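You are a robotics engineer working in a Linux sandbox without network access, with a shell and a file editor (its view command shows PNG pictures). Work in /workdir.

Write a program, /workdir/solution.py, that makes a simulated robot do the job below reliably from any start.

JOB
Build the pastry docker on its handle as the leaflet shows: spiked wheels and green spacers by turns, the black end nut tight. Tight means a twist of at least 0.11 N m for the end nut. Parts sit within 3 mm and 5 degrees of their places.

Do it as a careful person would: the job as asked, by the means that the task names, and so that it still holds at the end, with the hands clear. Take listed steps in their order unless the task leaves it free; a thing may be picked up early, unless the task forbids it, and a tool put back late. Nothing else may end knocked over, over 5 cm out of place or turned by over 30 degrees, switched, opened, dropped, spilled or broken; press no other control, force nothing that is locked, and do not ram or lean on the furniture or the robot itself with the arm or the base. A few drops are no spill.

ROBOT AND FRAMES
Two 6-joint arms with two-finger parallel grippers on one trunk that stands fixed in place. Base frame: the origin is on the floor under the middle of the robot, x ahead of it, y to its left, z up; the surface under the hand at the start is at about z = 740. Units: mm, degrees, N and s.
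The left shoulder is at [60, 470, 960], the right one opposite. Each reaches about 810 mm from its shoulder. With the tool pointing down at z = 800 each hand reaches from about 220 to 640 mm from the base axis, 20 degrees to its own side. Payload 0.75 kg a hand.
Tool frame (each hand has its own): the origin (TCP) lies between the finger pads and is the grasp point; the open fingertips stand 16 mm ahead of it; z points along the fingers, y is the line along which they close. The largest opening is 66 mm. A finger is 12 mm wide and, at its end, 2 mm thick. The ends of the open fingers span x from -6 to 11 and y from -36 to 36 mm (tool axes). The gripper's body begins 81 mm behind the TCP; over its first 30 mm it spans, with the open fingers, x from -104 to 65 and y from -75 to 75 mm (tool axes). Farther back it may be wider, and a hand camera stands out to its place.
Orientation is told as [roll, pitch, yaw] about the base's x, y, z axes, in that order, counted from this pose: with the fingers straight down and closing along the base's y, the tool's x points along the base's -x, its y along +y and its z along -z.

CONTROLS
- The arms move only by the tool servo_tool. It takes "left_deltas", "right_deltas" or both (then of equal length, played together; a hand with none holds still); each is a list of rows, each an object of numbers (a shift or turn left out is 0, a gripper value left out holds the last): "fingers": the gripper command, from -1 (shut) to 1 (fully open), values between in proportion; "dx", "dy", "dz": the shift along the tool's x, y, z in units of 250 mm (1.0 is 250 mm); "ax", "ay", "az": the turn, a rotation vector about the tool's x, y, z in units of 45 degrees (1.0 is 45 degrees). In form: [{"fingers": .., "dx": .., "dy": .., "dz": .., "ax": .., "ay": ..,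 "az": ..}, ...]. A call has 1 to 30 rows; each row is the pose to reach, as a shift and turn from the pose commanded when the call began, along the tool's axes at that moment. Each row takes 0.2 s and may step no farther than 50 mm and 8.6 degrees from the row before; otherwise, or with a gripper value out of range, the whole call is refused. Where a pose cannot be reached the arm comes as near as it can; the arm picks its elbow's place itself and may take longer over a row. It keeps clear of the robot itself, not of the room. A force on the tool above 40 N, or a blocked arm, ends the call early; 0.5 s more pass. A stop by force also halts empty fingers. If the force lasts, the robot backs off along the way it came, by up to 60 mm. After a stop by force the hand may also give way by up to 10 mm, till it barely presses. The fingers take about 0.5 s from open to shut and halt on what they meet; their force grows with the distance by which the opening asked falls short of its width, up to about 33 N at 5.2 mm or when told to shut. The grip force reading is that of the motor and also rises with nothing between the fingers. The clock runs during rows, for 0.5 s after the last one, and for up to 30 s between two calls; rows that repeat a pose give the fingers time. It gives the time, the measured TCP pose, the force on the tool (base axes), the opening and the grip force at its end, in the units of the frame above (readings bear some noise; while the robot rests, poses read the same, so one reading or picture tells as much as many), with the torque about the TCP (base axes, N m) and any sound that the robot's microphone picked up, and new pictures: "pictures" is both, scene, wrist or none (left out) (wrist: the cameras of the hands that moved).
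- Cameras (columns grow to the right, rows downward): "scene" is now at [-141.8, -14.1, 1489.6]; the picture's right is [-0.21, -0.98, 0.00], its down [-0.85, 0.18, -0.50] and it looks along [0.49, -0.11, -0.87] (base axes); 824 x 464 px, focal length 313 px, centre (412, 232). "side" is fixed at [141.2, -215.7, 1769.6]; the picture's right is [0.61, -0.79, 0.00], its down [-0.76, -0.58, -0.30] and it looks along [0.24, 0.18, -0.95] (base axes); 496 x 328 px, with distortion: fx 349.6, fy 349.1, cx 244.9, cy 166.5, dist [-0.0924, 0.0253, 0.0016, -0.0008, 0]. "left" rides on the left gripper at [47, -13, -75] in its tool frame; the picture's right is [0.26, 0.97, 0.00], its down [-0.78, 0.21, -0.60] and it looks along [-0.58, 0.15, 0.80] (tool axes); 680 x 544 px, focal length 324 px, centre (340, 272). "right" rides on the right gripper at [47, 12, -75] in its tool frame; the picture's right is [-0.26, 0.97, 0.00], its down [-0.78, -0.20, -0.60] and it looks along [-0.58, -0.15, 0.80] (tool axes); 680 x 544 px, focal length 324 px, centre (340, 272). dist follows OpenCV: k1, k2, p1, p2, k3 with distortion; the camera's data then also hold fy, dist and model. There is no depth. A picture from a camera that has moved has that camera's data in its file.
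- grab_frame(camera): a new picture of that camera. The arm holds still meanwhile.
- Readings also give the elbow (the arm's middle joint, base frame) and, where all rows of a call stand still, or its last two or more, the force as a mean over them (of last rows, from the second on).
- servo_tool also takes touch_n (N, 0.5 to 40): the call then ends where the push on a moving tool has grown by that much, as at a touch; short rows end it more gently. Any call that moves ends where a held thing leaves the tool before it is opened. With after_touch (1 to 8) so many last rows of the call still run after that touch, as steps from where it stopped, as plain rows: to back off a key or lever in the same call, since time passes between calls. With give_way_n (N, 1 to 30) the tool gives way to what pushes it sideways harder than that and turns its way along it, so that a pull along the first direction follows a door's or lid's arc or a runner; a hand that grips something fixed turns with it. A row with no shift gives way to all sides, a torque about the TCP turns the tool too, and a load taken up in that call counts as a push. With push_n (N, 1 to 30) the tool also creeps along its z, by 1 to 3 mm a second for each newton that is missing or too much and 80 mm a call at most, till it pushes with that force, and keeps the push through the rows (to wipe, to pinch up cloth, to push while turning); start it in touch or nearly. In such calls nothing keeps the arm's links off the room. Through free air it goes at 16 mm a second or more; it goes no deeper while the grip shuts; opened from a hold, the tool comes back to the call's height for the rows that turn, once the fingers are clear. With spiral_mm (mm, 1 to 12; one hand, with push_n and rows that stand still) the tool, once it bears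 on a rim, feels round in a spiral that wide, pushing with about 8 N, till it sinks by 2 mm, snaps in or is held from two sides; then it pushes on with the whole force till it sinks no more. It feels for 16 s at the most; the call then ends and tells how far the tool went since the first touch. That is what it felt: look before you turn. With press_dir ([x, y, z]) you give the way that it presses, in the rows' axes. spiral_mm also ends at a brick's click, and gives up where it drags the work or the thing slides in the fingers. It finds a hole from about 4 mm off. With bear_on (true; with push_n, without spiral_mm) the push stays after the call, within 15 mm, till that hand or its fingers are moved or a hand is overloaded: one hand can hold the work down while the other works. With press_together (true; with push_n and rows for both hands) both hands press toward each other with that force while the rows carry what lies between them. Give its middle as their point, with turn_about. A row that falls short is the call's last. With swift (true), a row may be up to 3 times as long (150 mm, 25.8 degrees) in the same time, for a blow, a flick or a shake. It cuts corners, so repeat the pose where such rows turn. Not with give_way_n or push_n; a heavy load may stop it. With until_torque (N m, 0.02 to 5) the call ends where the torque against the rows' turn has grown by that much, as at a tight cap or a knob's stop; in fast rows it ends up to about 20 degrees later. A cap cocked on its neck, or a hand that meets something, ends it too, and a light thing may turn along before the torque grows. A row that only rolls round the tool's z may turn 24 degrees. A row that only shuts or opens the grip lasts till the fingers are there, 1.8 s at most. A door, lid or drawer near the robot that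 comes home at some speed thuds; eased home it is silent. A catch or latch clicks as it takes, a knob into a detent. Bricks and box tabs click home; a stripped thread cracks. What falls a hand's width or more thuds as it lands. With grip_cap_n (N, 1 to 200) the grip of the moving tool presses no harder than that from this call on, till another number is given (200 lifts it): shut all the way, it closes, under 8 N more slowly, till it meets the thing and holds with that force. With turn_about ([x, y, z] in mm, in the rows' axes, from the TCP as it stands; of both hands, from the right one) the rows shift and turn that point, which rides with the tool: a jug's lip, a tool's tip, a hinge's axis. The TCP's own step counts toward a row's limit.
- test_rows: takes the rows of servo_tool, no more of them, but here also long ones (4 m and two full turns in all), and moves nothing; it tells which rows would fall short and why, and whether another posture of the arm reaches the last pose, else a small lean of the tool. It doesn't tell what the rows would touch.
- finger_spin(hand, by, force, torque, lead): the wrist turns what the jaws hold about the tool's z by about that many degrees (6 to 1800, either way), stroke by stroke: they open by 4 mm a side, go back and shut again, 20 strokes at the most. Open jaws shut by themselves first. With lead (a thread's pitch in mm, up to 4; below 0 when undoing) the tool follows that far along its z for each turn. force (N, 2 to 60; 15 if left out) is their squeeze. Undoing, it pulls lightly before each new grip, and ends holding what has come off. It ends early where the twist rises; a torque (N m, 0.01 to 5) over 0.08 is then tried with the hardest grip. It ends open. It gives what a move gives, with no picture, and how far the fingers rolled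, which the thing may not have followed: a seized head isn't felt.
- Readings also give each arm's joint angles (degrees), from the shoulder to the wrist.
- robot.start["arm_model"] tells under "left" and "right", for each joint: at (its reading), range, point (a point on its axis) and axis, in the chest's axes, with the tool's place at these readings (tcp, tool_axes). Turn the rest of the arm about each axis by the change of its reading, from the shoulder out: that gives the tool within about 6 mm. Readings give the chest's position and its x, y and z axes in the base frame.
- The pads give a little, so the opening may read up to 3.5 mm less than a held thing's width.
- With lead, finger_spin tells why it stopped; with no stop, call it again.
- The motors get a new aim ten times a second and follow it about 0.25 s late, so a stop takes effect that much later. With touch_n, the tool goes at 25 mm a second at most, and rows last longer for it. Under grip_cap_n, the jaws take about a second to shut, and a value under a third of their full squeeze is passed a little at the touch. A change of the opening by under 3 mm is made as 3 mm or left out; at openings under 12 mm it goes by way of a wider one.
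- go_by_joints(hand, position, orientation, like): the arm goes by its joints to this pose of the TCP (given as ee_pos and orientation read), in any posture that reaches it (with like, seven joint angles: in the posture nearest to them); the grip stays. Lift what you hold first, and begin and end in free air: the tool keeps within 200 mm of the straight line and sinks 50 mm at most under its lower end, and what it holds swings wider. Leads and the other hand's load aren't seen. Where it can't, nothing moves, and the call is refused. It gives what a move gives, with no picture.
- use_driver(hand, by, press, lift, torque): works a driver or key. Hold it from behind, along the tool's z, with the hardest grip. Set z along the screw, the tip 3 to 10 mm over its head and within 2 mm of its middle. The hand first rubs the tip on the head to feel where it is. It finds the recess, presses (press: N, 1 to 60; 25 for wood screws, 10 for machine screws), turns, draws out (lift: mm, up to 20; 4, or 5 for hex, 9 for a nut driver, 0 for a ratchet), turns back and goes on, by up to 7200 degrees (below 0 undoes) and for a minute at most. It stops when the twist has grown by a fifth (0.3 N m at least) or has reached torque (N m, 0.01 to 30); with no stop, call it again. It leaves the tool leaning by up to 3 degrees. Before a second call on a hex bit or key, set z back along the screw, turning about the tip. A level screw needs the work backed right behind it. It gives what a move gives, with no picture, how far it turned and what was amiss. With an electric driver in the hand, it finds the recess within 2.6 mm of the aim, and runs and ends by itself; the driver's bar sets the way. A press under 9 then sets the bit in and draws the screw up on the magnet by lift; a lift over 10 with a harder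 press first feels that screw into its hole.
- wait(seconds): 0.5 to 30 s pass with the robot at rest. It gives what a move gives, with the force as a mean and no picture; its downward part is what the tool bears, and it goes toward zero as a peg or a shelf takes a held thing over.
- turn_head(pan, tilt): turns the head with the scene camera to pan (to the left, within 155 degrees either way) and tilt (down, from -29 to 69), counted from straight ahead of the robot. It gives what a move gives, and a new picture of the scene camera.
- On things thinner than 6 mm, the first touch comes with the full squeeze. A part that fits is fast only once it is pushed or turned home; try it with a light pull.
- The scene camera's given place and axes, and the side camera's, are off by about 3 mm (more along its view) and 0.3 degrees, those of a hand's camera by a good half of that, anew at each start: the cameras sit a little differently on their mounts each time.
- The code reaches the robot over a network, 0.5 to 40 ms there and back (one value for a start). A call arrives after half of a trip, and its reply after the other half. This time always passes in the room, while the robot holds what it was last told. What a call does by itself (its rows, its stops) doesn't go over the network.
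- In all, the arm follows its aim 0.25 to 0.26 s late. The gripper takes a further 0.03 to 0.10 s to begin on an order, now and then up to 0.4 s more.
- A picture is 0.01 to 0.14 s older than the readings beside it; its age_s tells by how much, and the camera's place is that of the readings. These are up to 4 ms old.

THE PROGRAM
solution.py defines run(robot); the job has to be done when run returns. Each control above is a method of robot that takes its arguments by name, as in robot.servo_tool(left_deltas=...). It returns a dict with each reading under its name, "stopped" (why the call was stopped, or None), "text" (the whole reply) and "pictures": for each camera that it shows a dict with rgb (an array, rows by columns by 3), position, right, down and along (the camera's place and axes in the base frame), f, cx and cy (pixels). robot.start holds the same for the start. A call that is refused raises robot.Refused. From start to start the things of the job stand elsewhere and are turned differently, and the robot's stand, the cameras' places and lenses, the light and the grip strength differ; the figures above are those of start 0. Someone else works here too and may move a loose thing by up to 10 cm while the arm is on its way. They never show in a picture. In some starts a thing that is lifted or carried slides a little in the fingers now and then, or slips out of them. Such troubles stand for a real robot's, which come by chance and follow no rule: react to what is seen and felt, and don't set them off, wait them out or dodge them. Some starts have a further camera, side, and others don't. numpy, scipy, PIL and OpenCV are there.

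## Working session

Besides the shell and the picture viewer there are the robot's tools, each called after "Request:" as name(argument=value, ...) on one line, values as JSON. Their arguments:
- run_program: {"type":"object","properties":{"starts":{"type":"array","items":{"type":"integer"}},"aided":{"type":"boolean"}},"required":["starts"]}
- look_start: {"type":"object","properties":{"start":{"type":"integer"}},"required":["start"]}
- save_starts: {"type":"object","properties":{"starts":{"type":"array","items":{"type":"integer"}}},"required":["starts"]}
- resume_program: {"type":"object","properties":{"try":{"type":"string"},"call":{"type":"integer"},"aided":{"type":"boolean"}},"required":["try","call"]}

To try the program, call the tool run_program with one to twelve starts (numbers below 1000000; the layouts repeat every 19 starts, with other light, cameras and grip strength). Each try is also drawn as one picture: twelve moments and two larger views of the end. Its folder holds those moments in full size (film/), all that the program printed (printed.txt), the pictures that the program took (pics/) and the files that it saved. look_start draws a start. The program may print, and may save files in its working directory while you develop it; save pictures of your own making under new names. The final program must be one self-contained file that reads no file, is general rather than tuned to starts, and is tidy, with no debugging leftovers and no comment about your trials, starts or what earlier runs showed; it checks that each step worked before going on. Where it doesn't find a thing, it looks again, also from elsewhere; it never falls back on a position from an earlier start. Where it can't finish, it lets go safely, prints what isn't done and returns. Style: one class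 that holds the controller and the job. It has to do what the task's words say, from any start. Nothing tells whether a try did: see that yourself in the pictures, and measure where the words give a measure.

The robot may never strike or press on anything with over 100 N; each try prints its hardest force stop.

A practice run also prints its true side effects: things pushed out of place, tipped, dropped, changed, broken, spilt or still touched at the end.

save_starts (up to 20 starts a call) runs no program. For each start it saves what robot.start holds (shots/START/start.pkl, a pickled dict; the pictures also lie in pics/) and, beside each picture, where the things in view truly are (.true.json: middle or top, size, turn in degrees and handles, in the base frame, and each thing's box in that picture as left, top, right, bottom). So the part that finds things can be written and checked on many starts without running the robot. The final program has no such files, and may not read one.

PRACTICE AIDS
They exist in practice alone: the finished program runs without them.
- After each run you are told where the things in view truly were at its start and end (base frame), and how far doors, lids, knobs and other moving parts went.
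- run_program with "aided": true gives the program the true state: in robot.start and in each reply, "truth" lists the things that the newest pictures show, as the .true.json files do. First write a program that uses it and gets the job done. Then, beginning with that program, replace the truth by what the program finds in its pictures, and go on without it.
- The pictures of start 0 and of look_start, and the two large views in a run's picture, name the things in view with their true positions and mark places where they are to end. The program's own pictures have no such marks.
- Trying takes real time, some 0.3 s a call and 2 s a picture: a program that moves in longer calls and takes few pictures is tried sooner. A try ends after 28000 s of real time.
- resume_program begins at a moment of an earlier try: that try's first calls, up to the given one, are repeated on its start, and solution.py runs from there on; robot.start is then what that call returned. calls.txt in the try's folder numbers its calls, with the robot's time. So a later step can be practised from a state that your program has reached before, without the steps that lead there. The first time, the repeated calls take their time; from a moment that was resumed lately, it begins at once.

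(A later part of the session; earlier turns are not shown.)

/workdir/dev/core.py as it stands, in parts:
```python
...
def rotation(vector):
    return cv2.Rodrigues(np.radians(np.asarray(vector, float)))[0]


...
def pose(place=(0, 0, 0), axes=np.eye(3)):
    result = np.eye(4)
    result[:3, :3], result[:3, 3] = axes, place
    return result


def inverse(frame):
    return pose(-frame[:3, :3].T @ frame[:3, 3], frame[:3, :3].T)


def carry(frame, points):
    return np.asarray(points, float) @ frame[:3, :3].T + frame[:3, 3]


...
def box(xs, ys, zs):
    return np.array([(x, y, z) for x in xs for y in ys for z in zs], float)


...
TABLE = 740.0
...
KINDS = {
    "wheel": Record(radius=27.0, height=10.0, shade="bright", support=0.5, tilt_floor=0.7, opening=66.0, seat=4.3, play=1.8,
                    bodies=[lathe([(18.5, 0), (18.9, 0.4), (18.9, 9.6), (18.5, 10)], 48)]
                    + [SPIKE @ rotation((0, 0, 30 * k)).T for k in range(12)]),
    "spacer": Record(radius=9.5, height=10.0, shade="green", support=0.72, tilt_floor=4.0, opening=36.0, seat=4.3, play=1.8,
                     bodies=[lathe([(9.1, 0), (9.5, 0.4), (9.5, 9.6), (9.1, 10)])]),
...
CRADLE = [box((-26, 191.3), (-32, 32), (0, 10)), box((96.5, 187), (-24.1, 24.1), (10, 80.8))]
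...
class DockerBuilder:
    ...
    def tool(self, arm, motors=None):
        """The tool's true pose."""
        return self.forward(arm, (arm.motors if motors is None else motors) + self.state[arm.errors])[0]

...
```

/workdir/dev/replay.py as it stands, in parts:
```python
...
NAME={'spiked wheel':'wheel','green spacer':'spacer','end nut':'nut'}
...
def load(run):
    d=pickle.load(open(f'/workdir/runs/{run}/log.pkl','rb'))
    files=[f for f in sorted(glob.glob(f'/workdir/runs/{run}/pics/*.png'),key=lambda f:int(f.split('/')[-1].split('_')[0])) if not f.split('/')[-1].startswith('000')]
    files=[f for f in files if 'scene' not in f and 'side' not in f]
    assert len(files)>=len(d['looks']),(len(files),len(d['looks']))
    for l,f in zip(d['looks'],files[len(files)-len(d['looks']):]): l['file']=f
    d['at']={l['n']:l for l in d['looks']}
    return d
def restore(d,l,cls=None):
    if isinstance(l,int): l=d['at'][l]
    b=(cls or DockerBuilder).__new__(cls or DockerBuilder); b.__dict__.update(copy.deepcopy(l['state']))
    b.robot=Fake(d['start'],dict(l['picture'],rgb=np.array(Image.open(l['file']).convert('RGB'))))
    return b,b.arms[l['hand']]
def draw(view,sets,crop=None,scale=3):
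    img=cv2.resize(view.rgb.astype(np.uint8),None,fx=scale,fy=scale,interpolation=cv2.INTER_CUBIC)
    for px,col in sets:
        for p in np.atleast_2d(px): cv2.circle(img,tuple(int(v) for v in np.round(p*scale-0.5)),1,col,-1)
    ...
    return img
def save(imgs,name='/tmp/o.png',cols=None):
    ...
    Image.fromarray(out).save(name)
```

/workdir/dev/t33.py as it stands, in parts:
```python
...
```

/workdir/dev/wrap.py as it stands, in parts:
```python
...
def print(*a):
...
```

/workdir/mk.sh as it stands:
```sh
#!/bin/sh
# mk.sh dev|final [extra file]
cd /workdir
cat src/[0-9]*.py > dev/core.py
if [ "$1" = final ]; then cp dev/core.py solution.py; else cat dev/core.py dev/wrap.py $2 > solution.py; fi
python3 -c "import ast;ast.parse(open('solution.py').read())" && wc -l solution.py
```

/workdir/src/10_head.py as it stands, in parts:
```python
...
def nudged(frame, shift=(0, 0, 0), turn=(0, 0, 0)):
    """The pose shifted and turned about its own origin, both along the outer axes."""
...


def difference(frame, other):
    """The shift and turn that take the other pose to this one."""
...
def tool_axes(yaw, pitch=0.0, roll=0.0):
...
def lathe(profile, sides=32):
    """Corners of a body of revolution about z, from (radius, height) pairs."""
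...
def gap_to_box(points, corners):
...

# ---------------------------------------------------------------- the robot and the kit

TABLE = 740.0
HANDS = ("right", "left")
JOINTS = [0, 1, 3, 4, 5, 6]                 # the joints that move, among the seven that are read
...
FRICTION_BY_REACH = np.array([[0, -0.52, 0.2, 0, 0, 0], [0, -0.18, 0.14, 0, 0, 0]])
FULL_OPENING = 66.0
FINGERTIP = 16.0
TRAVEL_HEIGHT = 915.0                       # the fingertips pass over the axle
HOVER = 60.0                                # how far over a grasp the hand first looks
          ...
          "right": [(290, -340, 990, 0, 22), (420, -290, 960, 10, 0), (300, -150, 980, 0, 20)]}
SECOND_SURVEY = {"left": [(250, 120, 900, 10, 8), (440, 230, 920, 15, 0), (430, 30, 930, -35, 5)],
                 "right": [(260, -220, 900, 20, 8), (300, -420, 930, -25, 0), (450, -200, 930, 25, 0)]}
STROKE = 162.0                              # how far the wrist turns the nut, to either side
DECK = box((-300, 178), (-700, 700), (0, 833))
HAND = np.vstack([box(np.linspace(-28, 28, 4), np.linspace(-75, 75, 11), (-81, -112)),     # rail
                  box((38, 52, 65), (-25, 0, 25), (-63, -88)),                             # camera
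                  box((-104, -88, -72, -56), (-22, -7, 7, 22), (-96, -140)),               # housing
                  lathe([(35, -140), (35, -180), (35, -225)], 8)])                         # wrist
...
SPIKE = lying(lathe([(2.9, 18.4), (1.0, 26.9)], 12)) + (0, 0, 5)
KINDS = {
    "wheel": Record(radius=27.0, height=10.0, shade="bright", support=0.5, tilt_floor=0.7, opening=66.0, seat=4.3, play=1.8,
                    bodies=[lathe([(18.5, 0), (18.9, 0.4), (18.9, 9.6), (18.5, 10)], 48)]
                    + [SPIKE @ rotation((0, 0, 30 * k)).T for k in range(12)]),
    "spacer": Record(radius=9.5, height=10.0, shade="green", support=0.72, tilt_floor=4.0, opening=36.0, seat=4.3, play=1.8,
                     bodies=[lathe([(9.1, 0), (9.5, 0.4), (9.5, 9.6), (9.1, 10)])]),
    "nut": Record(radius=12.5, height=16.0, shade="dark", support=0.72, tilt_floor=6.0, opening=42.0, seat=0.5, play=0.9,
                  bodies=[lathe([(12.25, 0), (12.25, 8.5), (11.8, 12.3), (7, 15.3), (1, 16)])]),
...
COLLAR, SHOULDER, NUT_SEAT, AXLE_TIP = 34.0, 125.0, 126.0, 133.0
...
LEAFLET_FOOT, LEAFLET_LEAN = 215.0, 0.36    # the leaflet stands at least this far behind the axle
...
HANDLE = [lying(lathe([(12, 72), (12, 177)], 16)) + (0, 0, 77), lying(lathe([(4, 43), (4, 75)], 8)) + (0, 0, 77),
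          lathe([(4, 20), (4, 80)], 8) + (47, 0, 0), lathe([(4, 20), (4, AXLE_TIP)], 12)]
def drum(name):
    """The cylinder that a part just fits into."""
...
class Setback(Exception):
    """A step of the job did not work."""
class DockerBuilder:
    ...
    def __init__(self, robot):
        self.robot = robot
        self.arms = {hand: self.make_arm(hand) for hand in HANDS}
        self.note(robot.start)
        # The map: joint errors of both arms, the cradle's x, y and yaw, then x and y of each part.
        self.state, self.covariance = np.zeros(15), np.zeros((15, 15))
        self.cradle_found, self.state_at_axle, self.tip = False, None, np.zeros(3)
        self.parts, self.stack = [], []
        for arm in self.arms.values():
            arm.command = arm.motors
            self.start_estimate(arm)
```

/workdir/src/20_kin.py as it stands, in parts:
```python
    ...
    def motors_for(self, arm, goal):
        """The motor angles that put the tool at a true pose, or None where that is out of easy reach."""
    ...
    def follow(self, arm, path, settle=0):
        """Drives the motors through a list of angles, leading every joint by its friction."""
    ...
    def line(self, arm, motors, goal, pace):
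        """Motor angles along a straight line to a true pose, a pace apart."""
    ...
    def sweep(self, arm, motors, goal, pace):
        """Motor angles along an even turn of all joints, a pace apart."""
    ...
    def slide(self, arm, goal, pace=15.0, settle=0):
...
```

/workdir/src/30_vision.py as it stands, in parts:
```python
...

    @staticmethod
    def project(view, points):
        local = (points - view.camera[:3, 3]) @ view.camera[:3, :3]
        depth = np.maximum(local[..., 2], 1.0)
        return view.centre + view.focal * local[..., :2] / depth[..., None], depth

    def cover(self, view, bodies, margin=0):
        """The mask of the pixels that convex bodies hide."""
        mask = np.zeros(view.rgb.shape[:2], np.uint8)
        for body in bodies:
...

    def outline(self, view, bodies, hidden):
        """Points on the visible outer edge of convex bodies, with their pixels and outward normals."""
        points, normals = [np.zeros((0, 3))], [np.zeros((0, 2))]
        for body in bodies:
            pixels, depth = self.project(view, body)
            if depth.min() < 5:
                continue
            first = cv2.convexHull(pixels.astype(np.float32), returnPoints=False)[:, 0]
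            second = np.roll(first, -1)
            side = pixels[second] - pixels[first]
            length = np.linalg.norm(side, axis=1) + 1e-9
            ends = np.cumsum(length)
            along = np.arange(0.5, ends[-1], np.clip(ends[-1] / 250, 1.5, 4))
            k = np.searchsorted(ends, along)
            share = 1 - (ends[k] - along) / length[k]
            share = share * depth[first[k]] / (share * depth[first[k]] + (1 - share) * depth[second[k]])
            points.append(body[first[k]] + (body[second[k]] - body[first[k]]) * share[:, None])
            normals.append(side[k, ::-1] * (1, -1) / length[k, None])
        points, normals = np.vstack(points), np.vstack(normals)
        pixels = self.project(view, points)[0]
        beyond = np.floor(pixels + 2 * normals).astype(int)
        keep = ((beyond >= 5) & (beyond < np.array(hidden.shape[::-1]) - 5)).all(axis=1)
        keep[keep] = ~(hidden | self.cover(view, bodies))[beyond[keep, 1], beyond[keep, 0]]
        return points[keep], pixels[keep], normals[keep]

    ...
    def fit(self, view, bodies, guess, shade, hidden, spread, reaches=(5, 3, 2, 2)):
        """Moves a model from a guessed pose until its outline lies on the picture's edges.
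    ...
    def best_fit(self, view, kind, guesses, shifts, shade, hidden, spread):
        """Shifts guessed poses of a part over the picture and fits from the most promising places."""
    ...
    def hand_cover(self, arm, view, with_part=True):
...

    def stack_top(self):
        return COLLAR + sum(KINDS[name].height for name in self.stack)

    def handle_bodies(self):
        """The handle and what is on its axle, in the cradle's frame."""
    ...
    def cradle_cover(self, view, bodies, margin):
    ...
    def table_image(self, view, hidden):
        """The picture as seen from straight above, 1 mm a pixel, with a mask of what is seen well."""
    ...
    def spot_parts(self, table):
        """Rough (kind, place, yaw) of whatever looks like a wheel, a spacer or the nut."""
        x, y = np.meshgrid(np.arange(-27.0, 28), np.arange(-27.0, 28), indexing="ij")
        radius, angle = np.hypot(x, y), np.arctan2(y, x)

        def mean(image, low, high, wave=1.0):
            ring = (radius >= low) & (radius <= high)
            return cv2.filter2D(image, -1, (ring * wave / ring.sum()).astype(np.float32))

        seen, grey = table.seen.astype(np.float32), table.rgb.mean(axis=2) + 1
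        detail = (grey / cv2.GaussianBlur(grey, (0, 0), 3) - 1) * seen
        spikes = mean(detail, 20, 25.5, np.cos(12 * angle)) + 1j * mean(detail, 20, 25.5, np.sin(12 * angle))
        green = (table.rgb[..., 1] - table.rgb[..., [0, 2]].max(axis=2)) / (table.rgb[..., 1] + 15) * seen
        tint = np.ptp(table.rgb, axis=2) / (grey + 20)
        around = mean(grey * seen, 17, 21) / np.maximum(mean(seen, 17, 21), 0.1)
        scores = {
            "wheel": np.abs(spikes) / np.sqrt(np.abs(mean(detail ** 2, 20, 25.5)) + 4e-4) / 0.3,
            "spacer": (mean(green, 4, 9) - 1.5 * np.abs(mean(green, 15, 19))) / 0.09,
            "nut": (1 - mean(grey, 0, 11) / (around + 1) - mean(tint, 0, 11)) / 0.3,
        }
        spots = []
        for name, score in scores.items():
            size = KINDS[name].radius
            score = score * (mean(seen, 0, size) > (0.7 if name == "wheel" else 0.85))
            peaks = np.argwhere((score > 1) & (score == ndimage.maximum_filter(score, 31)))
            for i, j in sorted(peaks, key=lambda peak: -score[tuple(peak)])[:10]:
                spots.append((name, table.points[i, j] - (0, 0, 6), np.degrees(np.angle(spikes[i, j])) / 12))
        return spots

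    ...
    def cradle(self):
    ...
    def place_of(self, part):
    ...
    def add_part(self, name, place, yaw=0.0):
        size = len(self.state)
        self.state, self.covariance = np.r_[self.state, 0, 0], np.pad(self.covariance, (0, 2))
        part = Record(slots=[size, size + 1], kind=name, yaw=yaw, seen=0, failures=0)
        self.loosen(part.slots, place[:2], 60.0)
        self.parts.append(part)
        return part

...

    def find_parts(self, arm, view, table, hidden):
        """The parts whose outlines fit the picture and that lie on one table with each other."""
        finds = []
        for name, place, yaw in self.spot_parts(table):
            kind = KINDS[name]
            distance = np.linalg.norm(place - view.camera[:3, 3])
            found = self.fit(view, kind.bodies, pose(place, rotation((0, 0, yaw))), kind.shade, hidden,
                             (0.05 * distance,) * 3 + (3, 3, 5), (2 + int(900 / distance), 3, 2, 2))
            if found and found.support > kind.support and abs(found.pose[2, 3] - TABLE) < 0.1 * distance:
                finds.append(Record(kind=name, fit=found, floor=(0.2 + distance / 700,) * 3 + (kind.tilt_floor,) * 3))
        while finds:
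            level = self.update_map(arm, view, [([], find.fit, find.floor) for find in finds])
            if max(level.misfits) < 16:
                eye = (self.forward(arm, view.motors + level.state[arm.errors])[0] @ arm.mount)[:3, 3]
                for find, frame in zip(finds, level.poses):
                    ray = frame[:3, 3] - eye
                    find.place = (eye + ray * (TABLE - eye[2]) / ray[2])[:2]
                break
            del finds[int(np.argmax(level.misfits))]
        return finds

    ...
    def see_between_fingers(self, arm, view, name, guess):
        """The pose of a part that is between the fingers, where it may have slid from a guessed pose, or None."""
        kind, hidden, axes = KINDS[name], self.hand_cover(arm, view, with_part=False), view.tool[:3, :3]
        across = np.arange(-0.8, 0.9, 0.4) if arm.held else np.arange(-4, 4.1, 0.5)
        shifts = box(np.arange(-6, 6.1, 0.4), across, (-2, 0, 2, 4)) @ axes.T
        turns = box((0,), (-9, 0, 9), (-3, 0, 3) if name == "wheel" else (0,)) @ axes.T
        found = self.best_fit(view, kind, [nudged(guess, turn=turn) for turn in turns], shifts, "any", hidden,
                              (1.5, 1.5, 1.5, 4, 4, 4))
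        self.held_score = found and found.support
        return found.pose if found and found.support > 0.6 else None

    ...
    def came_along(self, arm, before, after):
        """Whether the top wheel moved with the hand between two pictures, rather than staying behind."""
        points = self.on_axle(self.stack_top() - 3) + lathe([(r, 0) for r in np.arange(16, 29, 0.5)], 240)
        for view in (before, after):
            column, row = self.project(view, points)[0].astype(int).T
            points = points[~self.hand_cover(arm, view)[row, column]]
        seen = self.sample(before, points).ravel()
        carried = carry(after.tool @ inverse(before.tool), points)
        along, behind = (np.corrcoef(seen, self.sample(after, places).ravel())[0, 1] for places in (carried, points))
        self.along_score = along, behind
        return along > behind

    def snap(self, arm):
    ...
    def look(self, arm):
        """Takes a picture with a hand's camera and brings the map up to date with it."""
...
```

```bash
cd /workdir && python3 - <<'E'
s=open('src/30_vision.py').read()
s=s.replace('''        turns = box((0,), (-9, 0, 9), (-3, 0, 3) if name == "wheel" else (0,)) @ axes.T
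''','''        turns = box((0,), (-9, 0, 9), (-3, 0, 3)) @ axes.T if name == "wheel" else [(0, 0, 0)]
''').replace("(1.5, 1.5, 1.5, 4, 4, 4))","(1.5, 1.5, 1.5, 3, 3, 3))")
open('src/30_vision.py','w').write(s)
E
./mk.sh dev; cat > dev/t34.py <<'E'
from replay import *
import collections, multiprocessing
def true_cradle(T):
    for t in T or []:
        if t['name']=='docker handle':
            a=np.radians(t['yaw']+90); return np.r_[np.array(t['centre'][:2])-83.6*np.array([np.cos(a),np.sin(a)]),t['yaw']+90]
def one(run):
    d=load(run); rows=[]; text=[]
    looked={int(l.split()[0][1:]) for l in open(f'runs/{run}/log.txt') if '] look ' in l}
    for l in d['looks']:
        if l['n'] not in looked or l['n']>LIMIT.get(run,1e9): continue
        b,arm=restore(d,l); t0=time.process_time(); tool=b.tool(arm); v=b.look(arm); dt=time.process_time()-t0
        T=[t for t in l['truth'] if t['name'] in NAME and t['centre'][2]<749.5 and t['tilt']<5]
        if arm.held: T=[t for t in T if np.linalg.norm(t['centre']-b.tool(arm)[:3,3])>30]
        gaps=[b.place_of(p)[:2]-t['centre'][:2] for p in v.parts for t in T if NAME[t['name']]==p.kind]
        gaps=[g for g in gaps if np.linalg.norm(g)<22]
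        c=true_cradle(l['truth'])
        off=np.median(gaps,0) if gaps else (b.state[12:14]-c[:2] if b.cradle_found and c is not None else np.zeros(2))
        hid=b.hand_cover(arm,v)|b.cradle_cover(v,CRADLE+b.handle_bodies(),2); tab=b.table_image(v,hid)
        for t in T:
            k=NAME[t['name']]; p=np.r_[t['centre'][:2]+off,TABLE]; i,j=np.round(p-tab.points[0,0])[:2].astype(int); r=int(KINDS[k].radius)+4
            if not (r<=i<tab.seen.shape[0]-r and r<=j<tab.seen.shape[1]-r and tab.seen[i-r:i+r,j-r:j+r].mean()>0.97): continue
            e=min([np.linalg.norm(b.place_of(q)-p) for q in v.parts if q.kind==k]+[99]); dist=np.linalg.norm(p-v.camera[:3,3])
            rows.append((k,dist,e))
            if e>8 and dist<SHOW: text.append(f"{run} {l['n']} miss {k} {p[:2]} d={dist:.0f}")
        for q in v.parts:
            if min([np.linalg.norm(b.place_of(q)[:2]-off-t['centre'][:2]) for t in T if NAME[t['name']]==q.kind]+[99])>12:
                rows.append(('false '+q.kind,0,0))
                if not (b.cradle_found and carry(inverse(b.cradle()),b.place_of(q))[0]>235): text.append(f"{run} {l['n']} false {q.kind} {b.place_of(q)[:2]}")
        rows.append(('time',0,dt))
    return rows,text
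LIMIT={'015_start2':260,'015_start3':260,'015_start5':260}; SHOW=260
if __name__=='__main__':
    cv2.setNumThreads(1)
    with multiprocessing.Pool(2) as p: out=p.map(one,sys.argv[1].split(','))
    rows=[r for o in out for r in o[0]]
    print('\n'.join(t for o in out for t in o[1]))
    for k in ('wheel','spacer','nut'):
        print(k,[f"{sum(r[2]<8 for r in rows if r[0]==k and a<=r[1]<c)}/{sum(1 for r in rows if r[0]==k and a<=r[1]<c)}" for a,c in ((0,135),(135,200),(200,300),(300,400),(400,900))],'false',sum(r[0]=='false '+k for r in rows))
    print('time',np.mean([r[2] for r in rows if r[0]=='time']))
E
export OMP_NUM_THREADS=1; time python3 dev/t34.py 015_start1,015_start2,015_start3,015_start5
```

```text
1348 solution.py
015_start1 65 miss nut [ 432.08 -227.47] d=181
015_start1 119 miss nut [ 433.3  -226.37] d=242
015_start1 285 miss nut [ 433.73 -227.1 ] d=249
015_start2 50 miss nut [ 494.31 -338.62] d=214
015_start2 53 miss nut [ 494.23 -338.85] d=187
015_start2 90 miss nut [ 494.99 -337.11] d=233
015_start2 209 miss spacer [ 294.26 -170.19] d=124
015_start2 215 miss spacer [ 293.47 -170.62] d=119
015_start2 221 miss spacer [ 293.49 -170.63] d=121
015_start3 4 false wheel [426.37 178.15]
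015_start3 4 false wheel [258.84  82.16]
015_start3 6 false nut [699.46 -83.04]
015_start3 8 false nut [649.01 -11.24]
015_start3 44 miss nut [ 494.69 -216.92] d=197
015_start3 103 miss nut [ 494.57 -211.17] d=247
015_start5 14 false spacer [ 661.79 -358.  ]
015_start5 14 false spacer [ 675.69 -122.6 ]
015_start5 98 miss nut [ 437.15 -324.95] d=252
015_start5 152 miss nut [ 436.28 -323.87] d=187
015_start5 155 miss nut [ 436.66 -323.88] d=164
wheel ['32/32', '59/59', '20/20', '36/38', '5/5'] false 2
spacer ['16/19', '25/25', '23/23', '38/39', '1/1'] false 7
nut ['1/1', '1/6', '1/10', '16/16', '1/1'] false 7
time 0.44704512535238106
real	0m57.942s
user	1m47.091s
sys	0m3.505s
```

```bash
cd /workdir && cat > dev/t35.py <<'E'
from replay import *
imgs=[]; D={}
for item in sys.argv[2:]:
    run,n,x,y=item.split(':'); d=D.setdefault(run,None) or load(run); D[run]=d
    b,arm=restore(d,int(n)); v=b.snap(arm); hid=b.hand_cover(arm,v)|b.cradle_cover(v,CRADLE+b.handle_bodies(),2); t=b.table_image(v,hid)
    p=np.array([float(x),float(y),TABLE]); sets=[]; msg=''
    for name,place,yaw in b.spot_parts(t):
        if name!=sys.argv[1] or np.linalg.norm(place-p)>20: continue
        kind=KINDS[name]; distance=np.linalg.norm(place-v.camera[:3,3])
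        f=b.fit_part(v,name,place,yaw,hid) if hasattr(b,'fit_part') else b.fit(v,kind.bodies,pose(place,rotation((0,0,yaw))),kind.shade,hid,(0.05*distance,)*3+(3,3,5),(2+int(900/distance),3,2,2))
        msg+=f"{place[:2]} {f and (round(float(f.support),2),f.count,f.pose[:3,3]-place)}"
        if f: sets.append((b.outline(v,[carry(f.pose,x) for x in kind.bodies],hid)[1],(255,0,0)))
    print(item,msg)
    c=np.clip(b.project(v,p+(0,0,6))[0].astype(int),50,(630,494))
    imgs.append(draw(v,sets,(c[0]-50,c[1]-50,c[0]+50,c[1]+50),3))
save(imgs,cols=5)
E
python3 dev/t35.py nut 015_start1:65:432:-227 015_start1:119:433:-226 015_start2:50:494:-338 015_start2:53:494:-338 015_start2:90:494:-337 015_start3:44:494:-216 015_start3:103:494:-211 015_start5:98:437:-325 015_start5:152:436:-323 015_start5:155:436:-323
```

```text
015_start1:65:432:-227 [ 424. -227.] (0.5, 104, array([ 6.8 , -0.7 , -3.11]))
015_start1:119:433:-226 [ 426. -224.] (0.58, 76, array([ 6.62, -0.68, -4.09]))
015_start2:50:494:-338 [ 488. -337.] (0.61, 85, array([ 5.63,  0.82, -4.8 ]))
015_start2:53:494:-338 [ 485. -339.] (0.63, 102, array([ 6.03,  0.37, -3.52]))
015_start2:90:494:-337 [ 489. -332.] (0.58, 79, array([ 4.89, -3.59, -6.01]))
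015_start3:44:494:-216 [ 486. -212.] (0.57, 89, array([ 6.05,  1.04, -7.42]))
015_start3:103:494:-211 [ 489. -208.] (0.62, 74, array([ 2.03, -0.94, -1.78]))
015_start5:98:437:-325 [ 429. -325.] (0.55, 75, array([ 7.59, -0.07, -4.88]))
015_start5:152:436:-323 [ 432. -322.] (0.46, 124, array([ 2.62, -0.19, -1.29]))
015_start5:155:436:-323 [ 429. -322.] (0.5, 150, array([ 4.54, -1.97, -3.55]))
```

View /tmp/o.png

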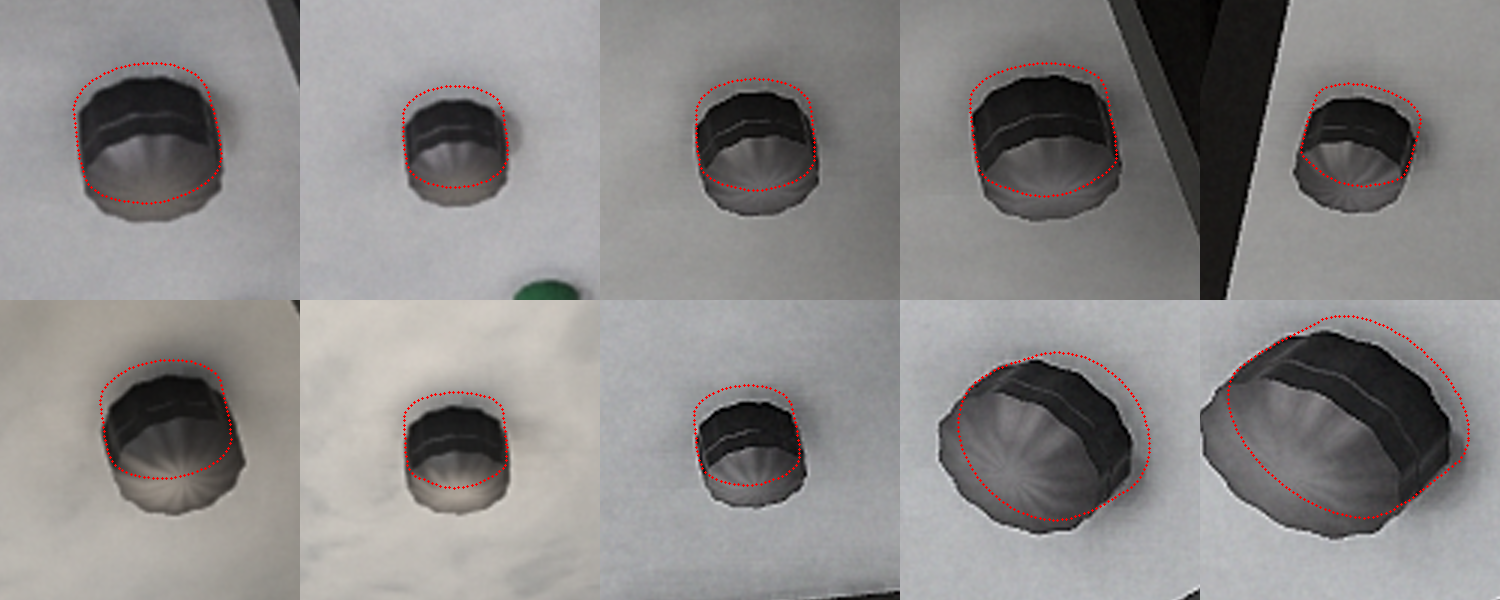

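```bash
cd /workdir && python3 - <<'E'
s=open('src/30_vision.py').read()
a=s.index("    def find_parts"); b=s.index("        while finds:\n            level")
s=s[:a]+'''    def fit_part(self, view, name, place, yaw, hidden):
        """Fits the outline of a part that lies near a rough place."""
        kind, ray = KINDS[name], place - view.camera[:3, 3]
        distance = np.linalg.norm(ray)
        steps = np.arange(-kind.blur, kind.blur + 0.1, distance / 250)
        shifts = np.vstack([box(steps, steps, (0,)) + ray * share for share in (-0.04, 0, 0.04)])
        return self.best_fit(view, kind, [pose(place, rotation((0, 0, yaw)))], shifts, kind.shade, hidden,
                             (0.04 * distance,) * 3 + (3, 3, 5))

    def find_parts(self, arm, view, table, hidden):
        """The parts whose outlines fit the picture and that lie on one table with each other."""
        finds = []
        for name, place, yaw in self.spot_parts(table):
            kind, distance = KINDS[name], np.linalg.norm(place - view.camera[:3, 3])
            found = self.fit_part(view, name, place, yaw, hidden)
            if found and found.support > kind.support and abs(found.pose[2, 3] - TABLE) < 0.1 * distance:
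                finds.append(Record(kind=name, fit=found, floor=(0.2 + distance / 700,) * 3 + (kind.tilt_floor,) * 3))
'''+s[b:]
open('src/30_vision.py','w').write(s)
s=open('src/10_head.py').read()
s=s.replace('shade="bright", support=0.5,','shade="bright", blur=3.0, support=0.5,').replace('shade="green", support','shade="green", blur=7.0, support').replace('shade="dark", support','shade="dark", blur=11.0, support')
open('src/10_head.py','w').write(s)
E
./mk.sh dev; export OMP_NUM_THREADS=1; time python3 dev/t34.py 015_start1,015_start2,015_start3,015_start5
```

```text
1355 solution.py
015_start1 18 false nut [ 414.27 -440.54]
015_start1 43 false nut [ 282.11 -216.52]
015_start1 62 miss spacer [ 338.35 -231.43] d=162
015_start2 4 false nut [695.48  -7.21]
015_start2 12 false nut [ 172.88 -160.62]
015_start2 72 false nut [ 340.88 -249.71]
015_start2 229 false nut [378.47 115.2 ]
015_start2 241 false nut [ 164.16 -165.01]
015_start2 255 false nut [ 162.27 -157.16]
015_start2 259 false nut [380.9  112.91]
015_start3 4 false wheel [426.42 178.4 ]
015_start3 4 false wheel [258.76  82.23]
015_start3 8 false nut [648.74 -11.29]
015_start3 18 false nut [ 409.34 -431.52]
015_start5 14 false spacer [ 678.31 -120.8 ]
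015_start5 98 miss spacer [ 280.25 -336.82] d=158
015_start5 225 false nut [ 446.23 -182.73]
wheel ['32/32', '59/59', '20/20', '37/38', '5/5'] false 2
spacer ['19/19', '24/26', '23/23', '39/40', '1/1'] false 6
nut ['1/1', '6/6', '10/10', '15/15', '2/2'] false 23
time 0.4553789760761908
real	0m57.771s
user	1m48.138s
sys	0m2.295s
```

```bash
cd /workdir && python3 dev/t35.py nut 015_start1:18:414:-440 015_start1:43:282:-216 015_start2:4:695:-7 015_start2:12:172:-160 015_start2:72:340:-249 015_start2:229:378:115 015_start2:241:164:-165 015_start3:8:648:-11 015_start3:18:409:-431 015_start5:225:446:-182; cp /tmp/o.png /tmp/a.png;  python3 dev/t35.py spacer 015_start1:62:338:-231 015_start5:98:280:-336 015_start5:14:678:-120; python3 -c "
from PIL import Image
a=Image.open('/tmp/a.png');b=Image.open('/tmp/o.png');o=Image.new('RGB',(1500,900));o.paste(a,(0,0));o.paste(b,(0,600));o.save('/tmp/o.png')"
```

```text
015_start1:18:414:-440 [ 419. -427.] (0.91, 22, array([ -3.33, -18.37,  -6.08]))
015_start1:43:282:-216 [ 284. -206.] (0.75, 44, array([ -0.39, -21.05,  -9.15]))
015_start2:4:695:-7 [683.  -1.] (1.0, 44, array([ 43.44, -19.46, -29.75]))
015_start2:12:172:-160 [ 174. -151.] (0.73, 41, array([ 0.76,  2.96, 11.73]))
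015_start2:72:340:-249 [ 347. -232.] (0.83, 30, array([ -4.26, -14.51,  -0.38]))
015_start2:229:378:115 [369. 105.] (0.79, 24, array([6.99, 5.65, 3.2 ]))
015_start2:241:164:-165 [ 176. -152.] (0.75, 40, array([-10.19, -11.81,  -1.15]))
015_start3:8:648:-11 [645. -11.] (1.0, 40, array([ 32.27,  -7.36, -26.49]))
015_start3:18:409:-431 [ 410. -417.] (0.74, 23, array([-3.59, -5.52,  5.4 ]))
015_start5:225:446:-182 
015_start1:62:338:-231 [ 340. -230.] (1.0, 88, array([ 3.19, -1.59, -4.2 ]))
015_start5:98:280:-336 [ 280. -333.] (1.0, 93, array([ 2.86, -1.49, -2.62]))
015_start5:14:678:-120 [ 679. -121.] (0.92, 26, array([-13.49,  -5.41,  16.56]))
```

View /tmp/o.png

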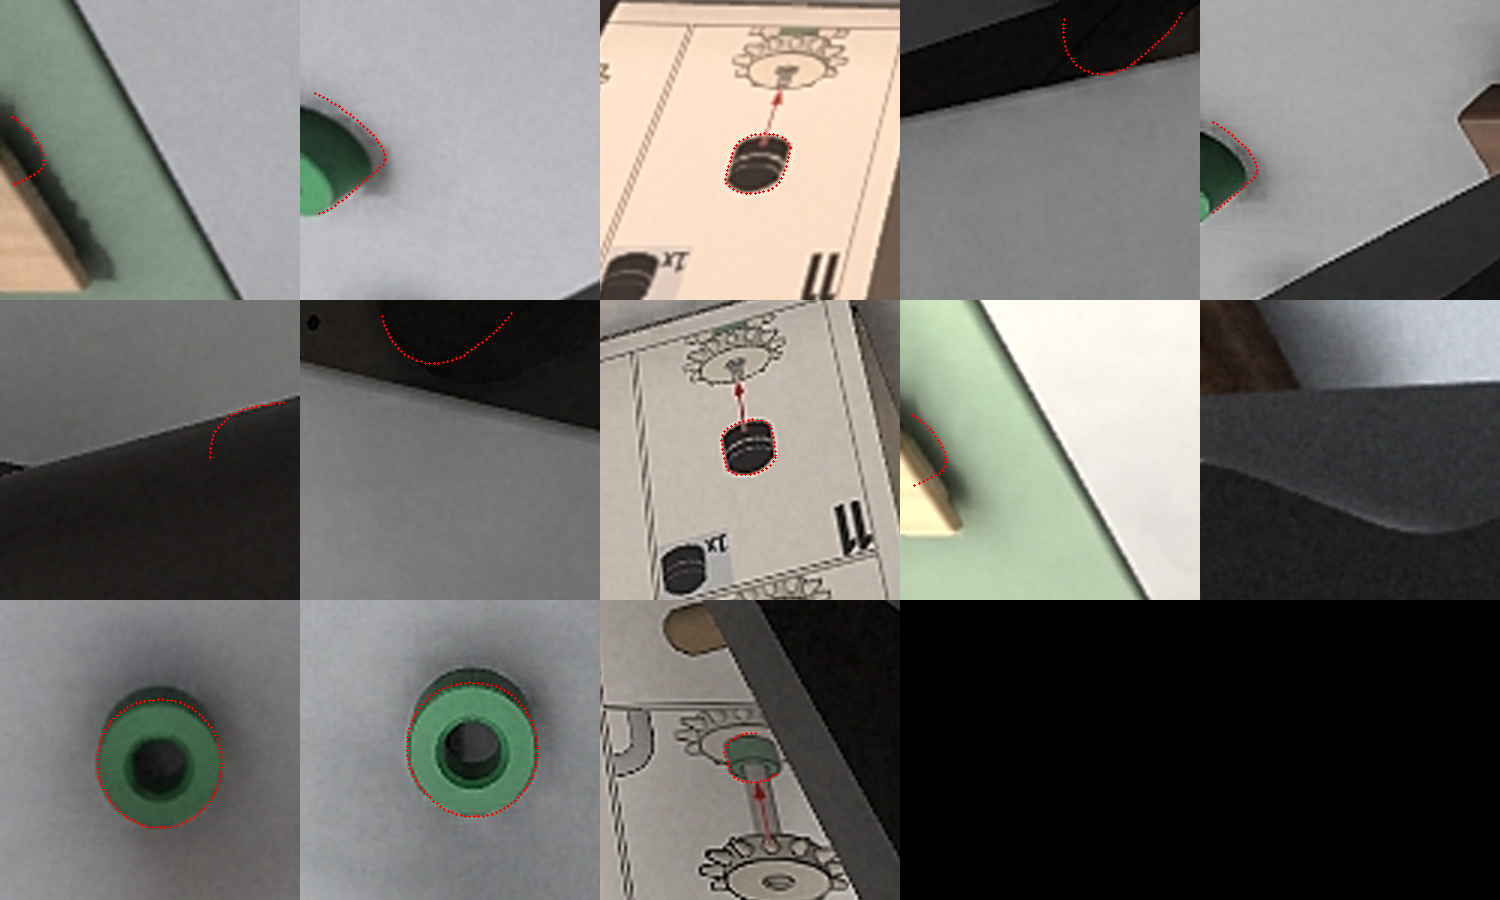

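```bash
cd /workdir && python3 - <<'E'
s=open('src/30_vision.py').read()
s=s.replace('''    def outline(self, view, bodies, hidden):''','''    @staticmethod
    def visible(pixels, hidden):
        """Which pixels lie well inside the picture and are not hidden."""
        pixels = np.floor(pixels).astype(int)
        inside = ((pixels >= 5) & (pixels < np.array(hidden.shape[::-1]) - 5)).all(axis=1)
        inside[inside] = ~hidden[pixels[inside, 1], pixels[inside, 0]]
        return inside

    def outline(self, view, bodies, hidden):''')
a=s.index("        beyond = np.floor"); b=s.index("        return points[keep]")
s=s[:a]+"        keep = self.visible(pixels + 2 * normals, hidden | self.cover(view, bodies))\n"+s[b:]
s=s.replace('''        """Fits the outline of a part that lies near a rough place."""''','''        """The fitted outline of a part that lies near a rough place, or None where there is none."""''')
s=s.replace('''        return self.best_fit(view, kind, [pose(place, rotation((0, 0, yaw)))], shifts, kind.shade, hidden,
                             (0.04 * distance,) * 3 + (3, 3, 5))
''','''        found = self.best_fit(view, kind, [pose(place, rotation((0, 0, yaw)))], shifts, kind.shade, hidden,
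                              (0.04 * distance,) * 3 + (kind.lean, kind.lean, 5))
        if not found or found.support < kind.support or abs(found.pose[2, 3] - TABLE) > 0.1 * distance:
            return None
        shown = self.visible(self.project(view, carry(found.pose, drum(name)))[0], hidden)
        return found if shown.mean() > kind.shown else None
''')
s=s.replace('''            kind, distance = KINDS[name], np.linalg.norm(place - view.camera[:3, 3])
            found = self.fit_part(view, name, place, yaw, hidden)
            if found and found.support > kind.support and abs(found.pose[2, 3] - TABLE) < 0.1 * distance:
                finds.append(Record(kind=name, fit=found, floor=(0.2 + distance / 700,) * 3 + (kind.tilt_floor,) * 3))
''','''            found = self.fit_part(view, name, place, yaw, hidden)
            if found:
                floor = 0.2 + np.linalg.norm(place - view.camera[:3, 3]) / 700
                finds.append(Record(kind=name, fit=found, floor=(floor,) * 3 + (KINDS[name].tilt_floor,) * 3))
''')
s=s.replace("(1.5, 1.5, 1.5, 3, 3, 3))","(1.5, 1.5, 1.5, kind.lean, kind.lean, 3))")
s=s.replace('''            score = score * (mean(seen, 0, size) > (0.7 if name == "wheel" else 0.85))
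''','''            score = score * (mean(seen, 0, KINDS[name].radius) > KINDS[name].shown)
''').replace("            size = KINDS[name].radius\n","")
s=s.replace('''            column, row = self.project(view, points)[0].astype(int).T
            points = points[~self.hand_cover(arm, view)[row, column]]
''','''            points = points[self.visible(self.project(view, points)[0], self.hand_cover(arm, view))]
''')
s=s.replace(", seen=0, failures=0)",", seen=0)")
s=s.replace('''    def stack_top(self):
        return COLLAR + sum(KINDS[name].height for name in self.stack)
''','''    def stack_top(self):
        return COLLAR + sum(KINDS[name].height for name in self.stack)
''')
open('src/30_vision.py','w').write(s)

s=open('src/10_head.py').read()
a=s.index("KINDS = {"); b=s.index("ORDER =")
s=s[:a]+'''# To find a kind of part: the shade in which it stands out, how far off its rough place may be (blur), the
# shares of it that have to be shown and supported by edges, and how freely and how truly its tilt is fitted.
# To take it: the opening, its place along the pads (seat), and how far the hand may miss that (play).
KINDS = {
    "wheel": Record(radius=27.0, height=10.0, shade="bright", blur=3.0, shown=0.65, support=0.5,
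                    lean=3.0, tilt_floor=0.7, opening=66.0, seat=4.3, play=1.8,
                    bodies=[lathe([(18.5, 0), (18.9, 0.4), (18.9, 9.6), (18.5, 10)], 48)]
                    + [SPIKE @ rotation((0, 0, 30 * k)).T for k in range(12)]),
    "spacer": Record(radius=9.5, height=10.0, shade="green", blur=7.0, shown=0.85, support=0.72,
                     lean=0.3, tilt_floor=6.0, opening=36.0, seat=4.3, play=1.8,
                     bodies=[lathe([(9.1, 0), (9.5, 0.4), (9.5, 9.6), (9.1, 10)])]),
    "nut": Record(radius=12.5, height=16.0, shade="dark", blur=11.0, shown=0.85, support=0.72,
                  lean=0.3, tilt_floor=6.0, opening=42.0, seat=0.5, play=0.9,
                  bodies=[lathe([(12.25, 0), (12.25, 8.5), (11.8, 12.3), (7, 15.3), (1, 16)])]),
}
'''+s[b:]
s=s.replace("(430, 30, 930, -35, 5)","(440, 30, 930, -40, -10)")
s=s.replace("DECK = box((-300, 178), (-700, 700), (0, 833))","DECK = box((-300, 178), (-700, 700), (0, 835))")
s=s.replace("box((38, 52, 65), (-25, 0, 25), (-63, -88)),                             # camera","box((40, 56), (-20, 0, 20), (-70,)), box((65,), (-20, 0, 20), (-86,)),   # camera")
s=s.replace("self.parts, self.stack = [], []","self.parts, self.stack, self.doubts = [], [], []")
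open('src/10_head.py','w').write(s)
E
cat > src/40_plan.py <<'E'

    # ------------------------------------------------------------ planning

    def clearance(self, arm, tool, opening, besides=None, stack_top=None):
        """How far the hand, its load and the forearm stay from all things but one part."""
        fingers = np.vstack([(body[:, None] * share + body * (1 - share)).reshape(-1, 3)
                             for body in finger_bodies(opening) for share in (0.15, 0.4)])
        load = carry(arm.held.grip, drum(arm.held.kind)) if arm.held else np.zeros((0, 3))
        wrist = carry(tool, arm.wrist)
        forearm = np.linspace(wrist, (wrist + arm.shoulder) / 2, 12) - (0, 0, 40)
        points = np.vstack([carry(tool, np.vstack([HAND, fingers, load])), forearm])
        gaps = [gap_to_box(points, DECK)]
        gaps += [gap_to_post(points - self.place_of(part), KINDS[part.kind].radius, KINDS[part.kind].height)
                 for part in self.parts if part is not besides]
        if self.cradle_found:
            local = carry(inverse(self.cradle()), points)
            gaps += [gap_to_box(local, body) for body in CRADLE + HANDLE]
            gaps.append(gap_to_post(local, KINDS["wheel"].radius, stack_top or self.stack_top()))
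            foot = max(LEAFLET_FOOT, carry(inverse(self.cradle()), tool[:3, 3])[0] + 45)
            gaps.append((foot + LEAFLET_LEAN * local[:, 2] - local[:, 0]).min())
        return min(gaps)

    @staticmethod
    def grasp_pose(name, place, yaw, pitch):
        """The tool's pose with the fingertips just over the table, on either side of a part."""
        axes = tool_axes(yaw, pitch)
        height = TABLE + 1.0 - (box((-0.4, 9.4), (0,), (FINGERTIP,)) @ axes[2]).min()
        across = KINDS[name].seat - 0.06 * pitch
        along = (TABLE + 5 - height - across * axes[2, 0]) / axes[2, 2]
        return pose((*(place - axes @ (across, 0, along))[:2], height), axes)

    def aim_grasp(self, grasp):
        """Fits a grasp to its part. An upright pad spans two of a wheel's spikes; a leaning one takes one squarely."""
        if grasp.part.kind == "wheel":
            spike = grasp.part.yaw + (0 if grasp.pitch else 15)
            grasp.yaw += (spike - grasp.yaw + 15) % 30 - 15
        grasp.tool = self.grasp_pose(grasp.part.kind, self.place_of(grasp.part), grasp.yaw, grasp.pitch)

    def grasp_cost(self, arm, name, tool, besides=None, stack_top=None):
        """What a cramped or stretched grasp costs; endless where it cannot be done."""
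        stretch = np.linalg.norm(carry(tool, arm.wrist) - arm.shoulder)
        room = self.clearance(arm, tool, KINDS[name].opening, besides, stack_top) if stretch < REACH else 0
        if room < 3 or any(self.motors_for(arm, nudged(tool, (0, 0, up))) is None for up in (0, HOVER)):
            return np.inf
        return 5 * max(0, 14 - room) + max(0, stretch - REACH + 20)

    def plan_grasp(self, part, former=None, stack_top=None):
        """The cheapest way to take a part, or None. Only an upright right hand goes on to the axle."""
        options = []
        for arm in self.arms.values():
            for pitch in (0, 8, -8, 15, -15, 22, -22, 30, -30, 36, -36, -42):
                for yaw in range(-180, 180, 30 if part.kind == "wheel" else 15):
                    option = Record(part=part, arm=arm, yaw=yaw, pitch=pitch, direct=arm.hand == "right" and not pitch)
                    self.aim_grasp(option)
                    option.cost = (0 if option.direct else 35) + 0.8 * abs(pitch) + 0.15 * abs(option.yaw)
                    if former and self.same_grasp(option, former):
                        option.cost -= 20
                    options.append(option)
        best = Record(cost=np.inf)
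        for option in sorted(options, key=lambda option: option.cost):
            if option.cost >= best.cost:
                break
            option.cost += self.grasp_cost(option.arm, part.kind, option.tool, part, stack_top)
            best = min(best, option, key=lambda option: option.cost)
        return best if np.isfinite(best.cost) else None

    @staticmethod
    def same_grasp(grasp, other):
        return grasp.arm is other.arm and grasp.pitch == other.pitch and abs(grasp.yaw - other.yaw) < 10

    def plan_relay(self, arm, yaw, pitch):
        """Where, and at what yaw, to set a held part down so that the right hand can take it upright."""
        name, best = arm.held.kind, Record(cost=np.inf)
        options = [Record(place=place, yaw=turned, cost=np.linalg.norm(place - self.tool(arm)[:3, 3]) / 20 + cost)
                   for place in box(np.arange(262, 480, 15), np.arange(-330, 40, 15), (TABLE,))
                   for turned, cost in ((yaw, 0), (0, 10), (-45 * arm.side, 10))]
        for option in sorted(options, key=lambda option: option.cost):
            if option.cost >= best.cost:
                break
            option.cost += self.grasp_cost(arm, name, self.grasp_pose(name, option.place, option.yaw, pitch))
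            if option.cost < best.cost:
                option.cost += self.grasp_cost(self.arms["right"], name, self.grasp_pose(name, option.place, 0, 0),
                                               stack_top=SHOULDER)
            best = min(best, option, key=lambda option: option.cost)
        if not np.isfinite(best.cost):
            raise Setback(f"there is no free place to set a {name} down")
        return best.place, best.yaw

    def overhead(self, arm, tool):
        """The pose above this one at the height of travel, drawn in where the arm is too short."""
        raised = nudged(tool, (0, 0, max(0.0, TRAVEL_HEIGHT - tool[2, 3])))
        wrist = carry(raised, arm.wrist) - arm.shoulder
        span = np.sqrt((REACH - 6) ** 2 - wrist[2] ** 2)
        return nudged(raised, -wrist * (1, 1, 0) * max(0.0, 1 - span / np.linalg.norm(wrist[:2])))

    def travel(self, arm, goal):
        """Takes the tool to a pose: directly where the way is clear, else over the top of everything."""
        ends = [self.motors_for(arm, tool) for tool in (goal, self.overhead(arm, goal))]
        if ends[0] is None or ends[1] is None:
            raise Setback(f"the {arm.hand} arm cannot reach that far")
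        path = self.sweep(arm, arm.motors, ends[0], 25)
        gaps = [self.clearance(arm, self.tool(arm, motors), arm.opening) for motors in [arm.motors] + path]
        if min(gaps) < min(12, gaps[0] - 1, gaps[-1] - 1) or min(gaps) < 3:
            path = self.line(arm, arm.motors, self.overhead(arm, self.tool(arm)), 25)
            path += self.sweep(arm, path[-1], ends[1], 30)
            path += self.line(arm, path[-1], goal, 25)
        self.follow(arm, path, settle=1)

    def park(self, arm):
        """Takes a hand to its own side, out of the way."""
        parked = pose((270, 340 * arm.side, 980), tool_axes(0))
        if np.linalg.norm(difference(self.tool(arm), parked)[:3]) > 40:
            self.slide(arm, self.overhead(arm, self.tool(arm)), 25)
            self.travel(arm, parked)

    def make_room(self, arm):
        self.park(self.arms["left" if arm.hand == "right" else "right"])
E
python3 - <<'E'
s=open('/workdir/src/10_head.py').read()
s=s.replace('''

# ---------------------------------------------------------------- the robot and the kit
''','''

def gap_to_post(points, radius, height):
    return np.hypot(np.maximum(np.hypot(points[:, 0], points[:, 1]) - radius, 0),
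                    np.maximum(points[:, 2] - height, 0)).min()


# ---------------------------------------------------------------- the robot and the kit
''')
s=s.replace("FULL_OPENING = 66.0\n","REACH = 591.0                               # from the shoulder to the wrist\nFULL_OPENING = 66.0\n")
open('/workdir/src/10_head.py','w').write(s)
s=open('/workdir/src/20_kin.py').read()
s=s.replace("< 591:","< REACH:")
open('/workdir/src/20_kin.py','w').write(s)
E
./mk.sh dev; export OMP_NUM_THREADS=1; time python3 dev/t34.py 015_start1,015_start2,015_start3,015_start5; python3 dev/t33.py 015_start1,015_start2,015_start3,015_start5
```

```text
1387 solution.py
015_start3 4 false wheel [426.42 178.4 ]
015_start3 4 false wheel [258.76  82.23]
015_start5 14 false spacer [ 662.81 -358.22]
wheel ['32/32', '59/59', '20/20', '36/38', '5/5'] false 2
spacer ['19/19', '25/25', '23/23', '39/39', '1/1'] false 5
nut ['1/1', '6/6', '10/10', '16/16', '1/1'] false 6
time 0.45182730122380965
015_start1 279 spacer [-0.91 -0.81  3.5   2.56  9.22 -3.67] 1.0 0.89
015_start1 281 spacer [-0.97 -0.33 -0.43  2.48 -7.03  0.34] 1.0 1.0
015_start1 356 nut [ 0.79 -0.29 -0.34  3.71  8.43  1.21] 1.0 0.87
015_start3 55 spacer [ 0.9  -0.06 -0.68  2.47  9.78 -0.7 ] 0.94 0.89
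015_start3 171 spacer [ 1.18  0.29 -1.26 -2.5   9.35 -2.06] 0.96 0.85
015_start5 212 spacer [ 0.88 -0.21 -0.67  3.91  7.77  1.76] 1.0 0.98
wheel 66 rms [0.09 0.03 0.14 0.12 0.25 0.04] support min [0.79 0.81 0.81] change median [0.16 0.12 0.25 0.33 0.17 0.17]
spacer 32 rms [0.46 0.22 0.79 2.63 5.84 2.26] support min [0.9  0.94 0.94] change median [0.08 0.07 0.23 0.04 0.03 0.64]
nut 4 rms [0.43 0.27 0.62 2.85 6.16 3.04] support min [0.95 0.96 1.  ] change median [0.03 0.02 0.33 0.01 0.01 1.04]
38.038593769073486
real	0m57.617s
user	1m47.216s
sys	0m2.493s
```

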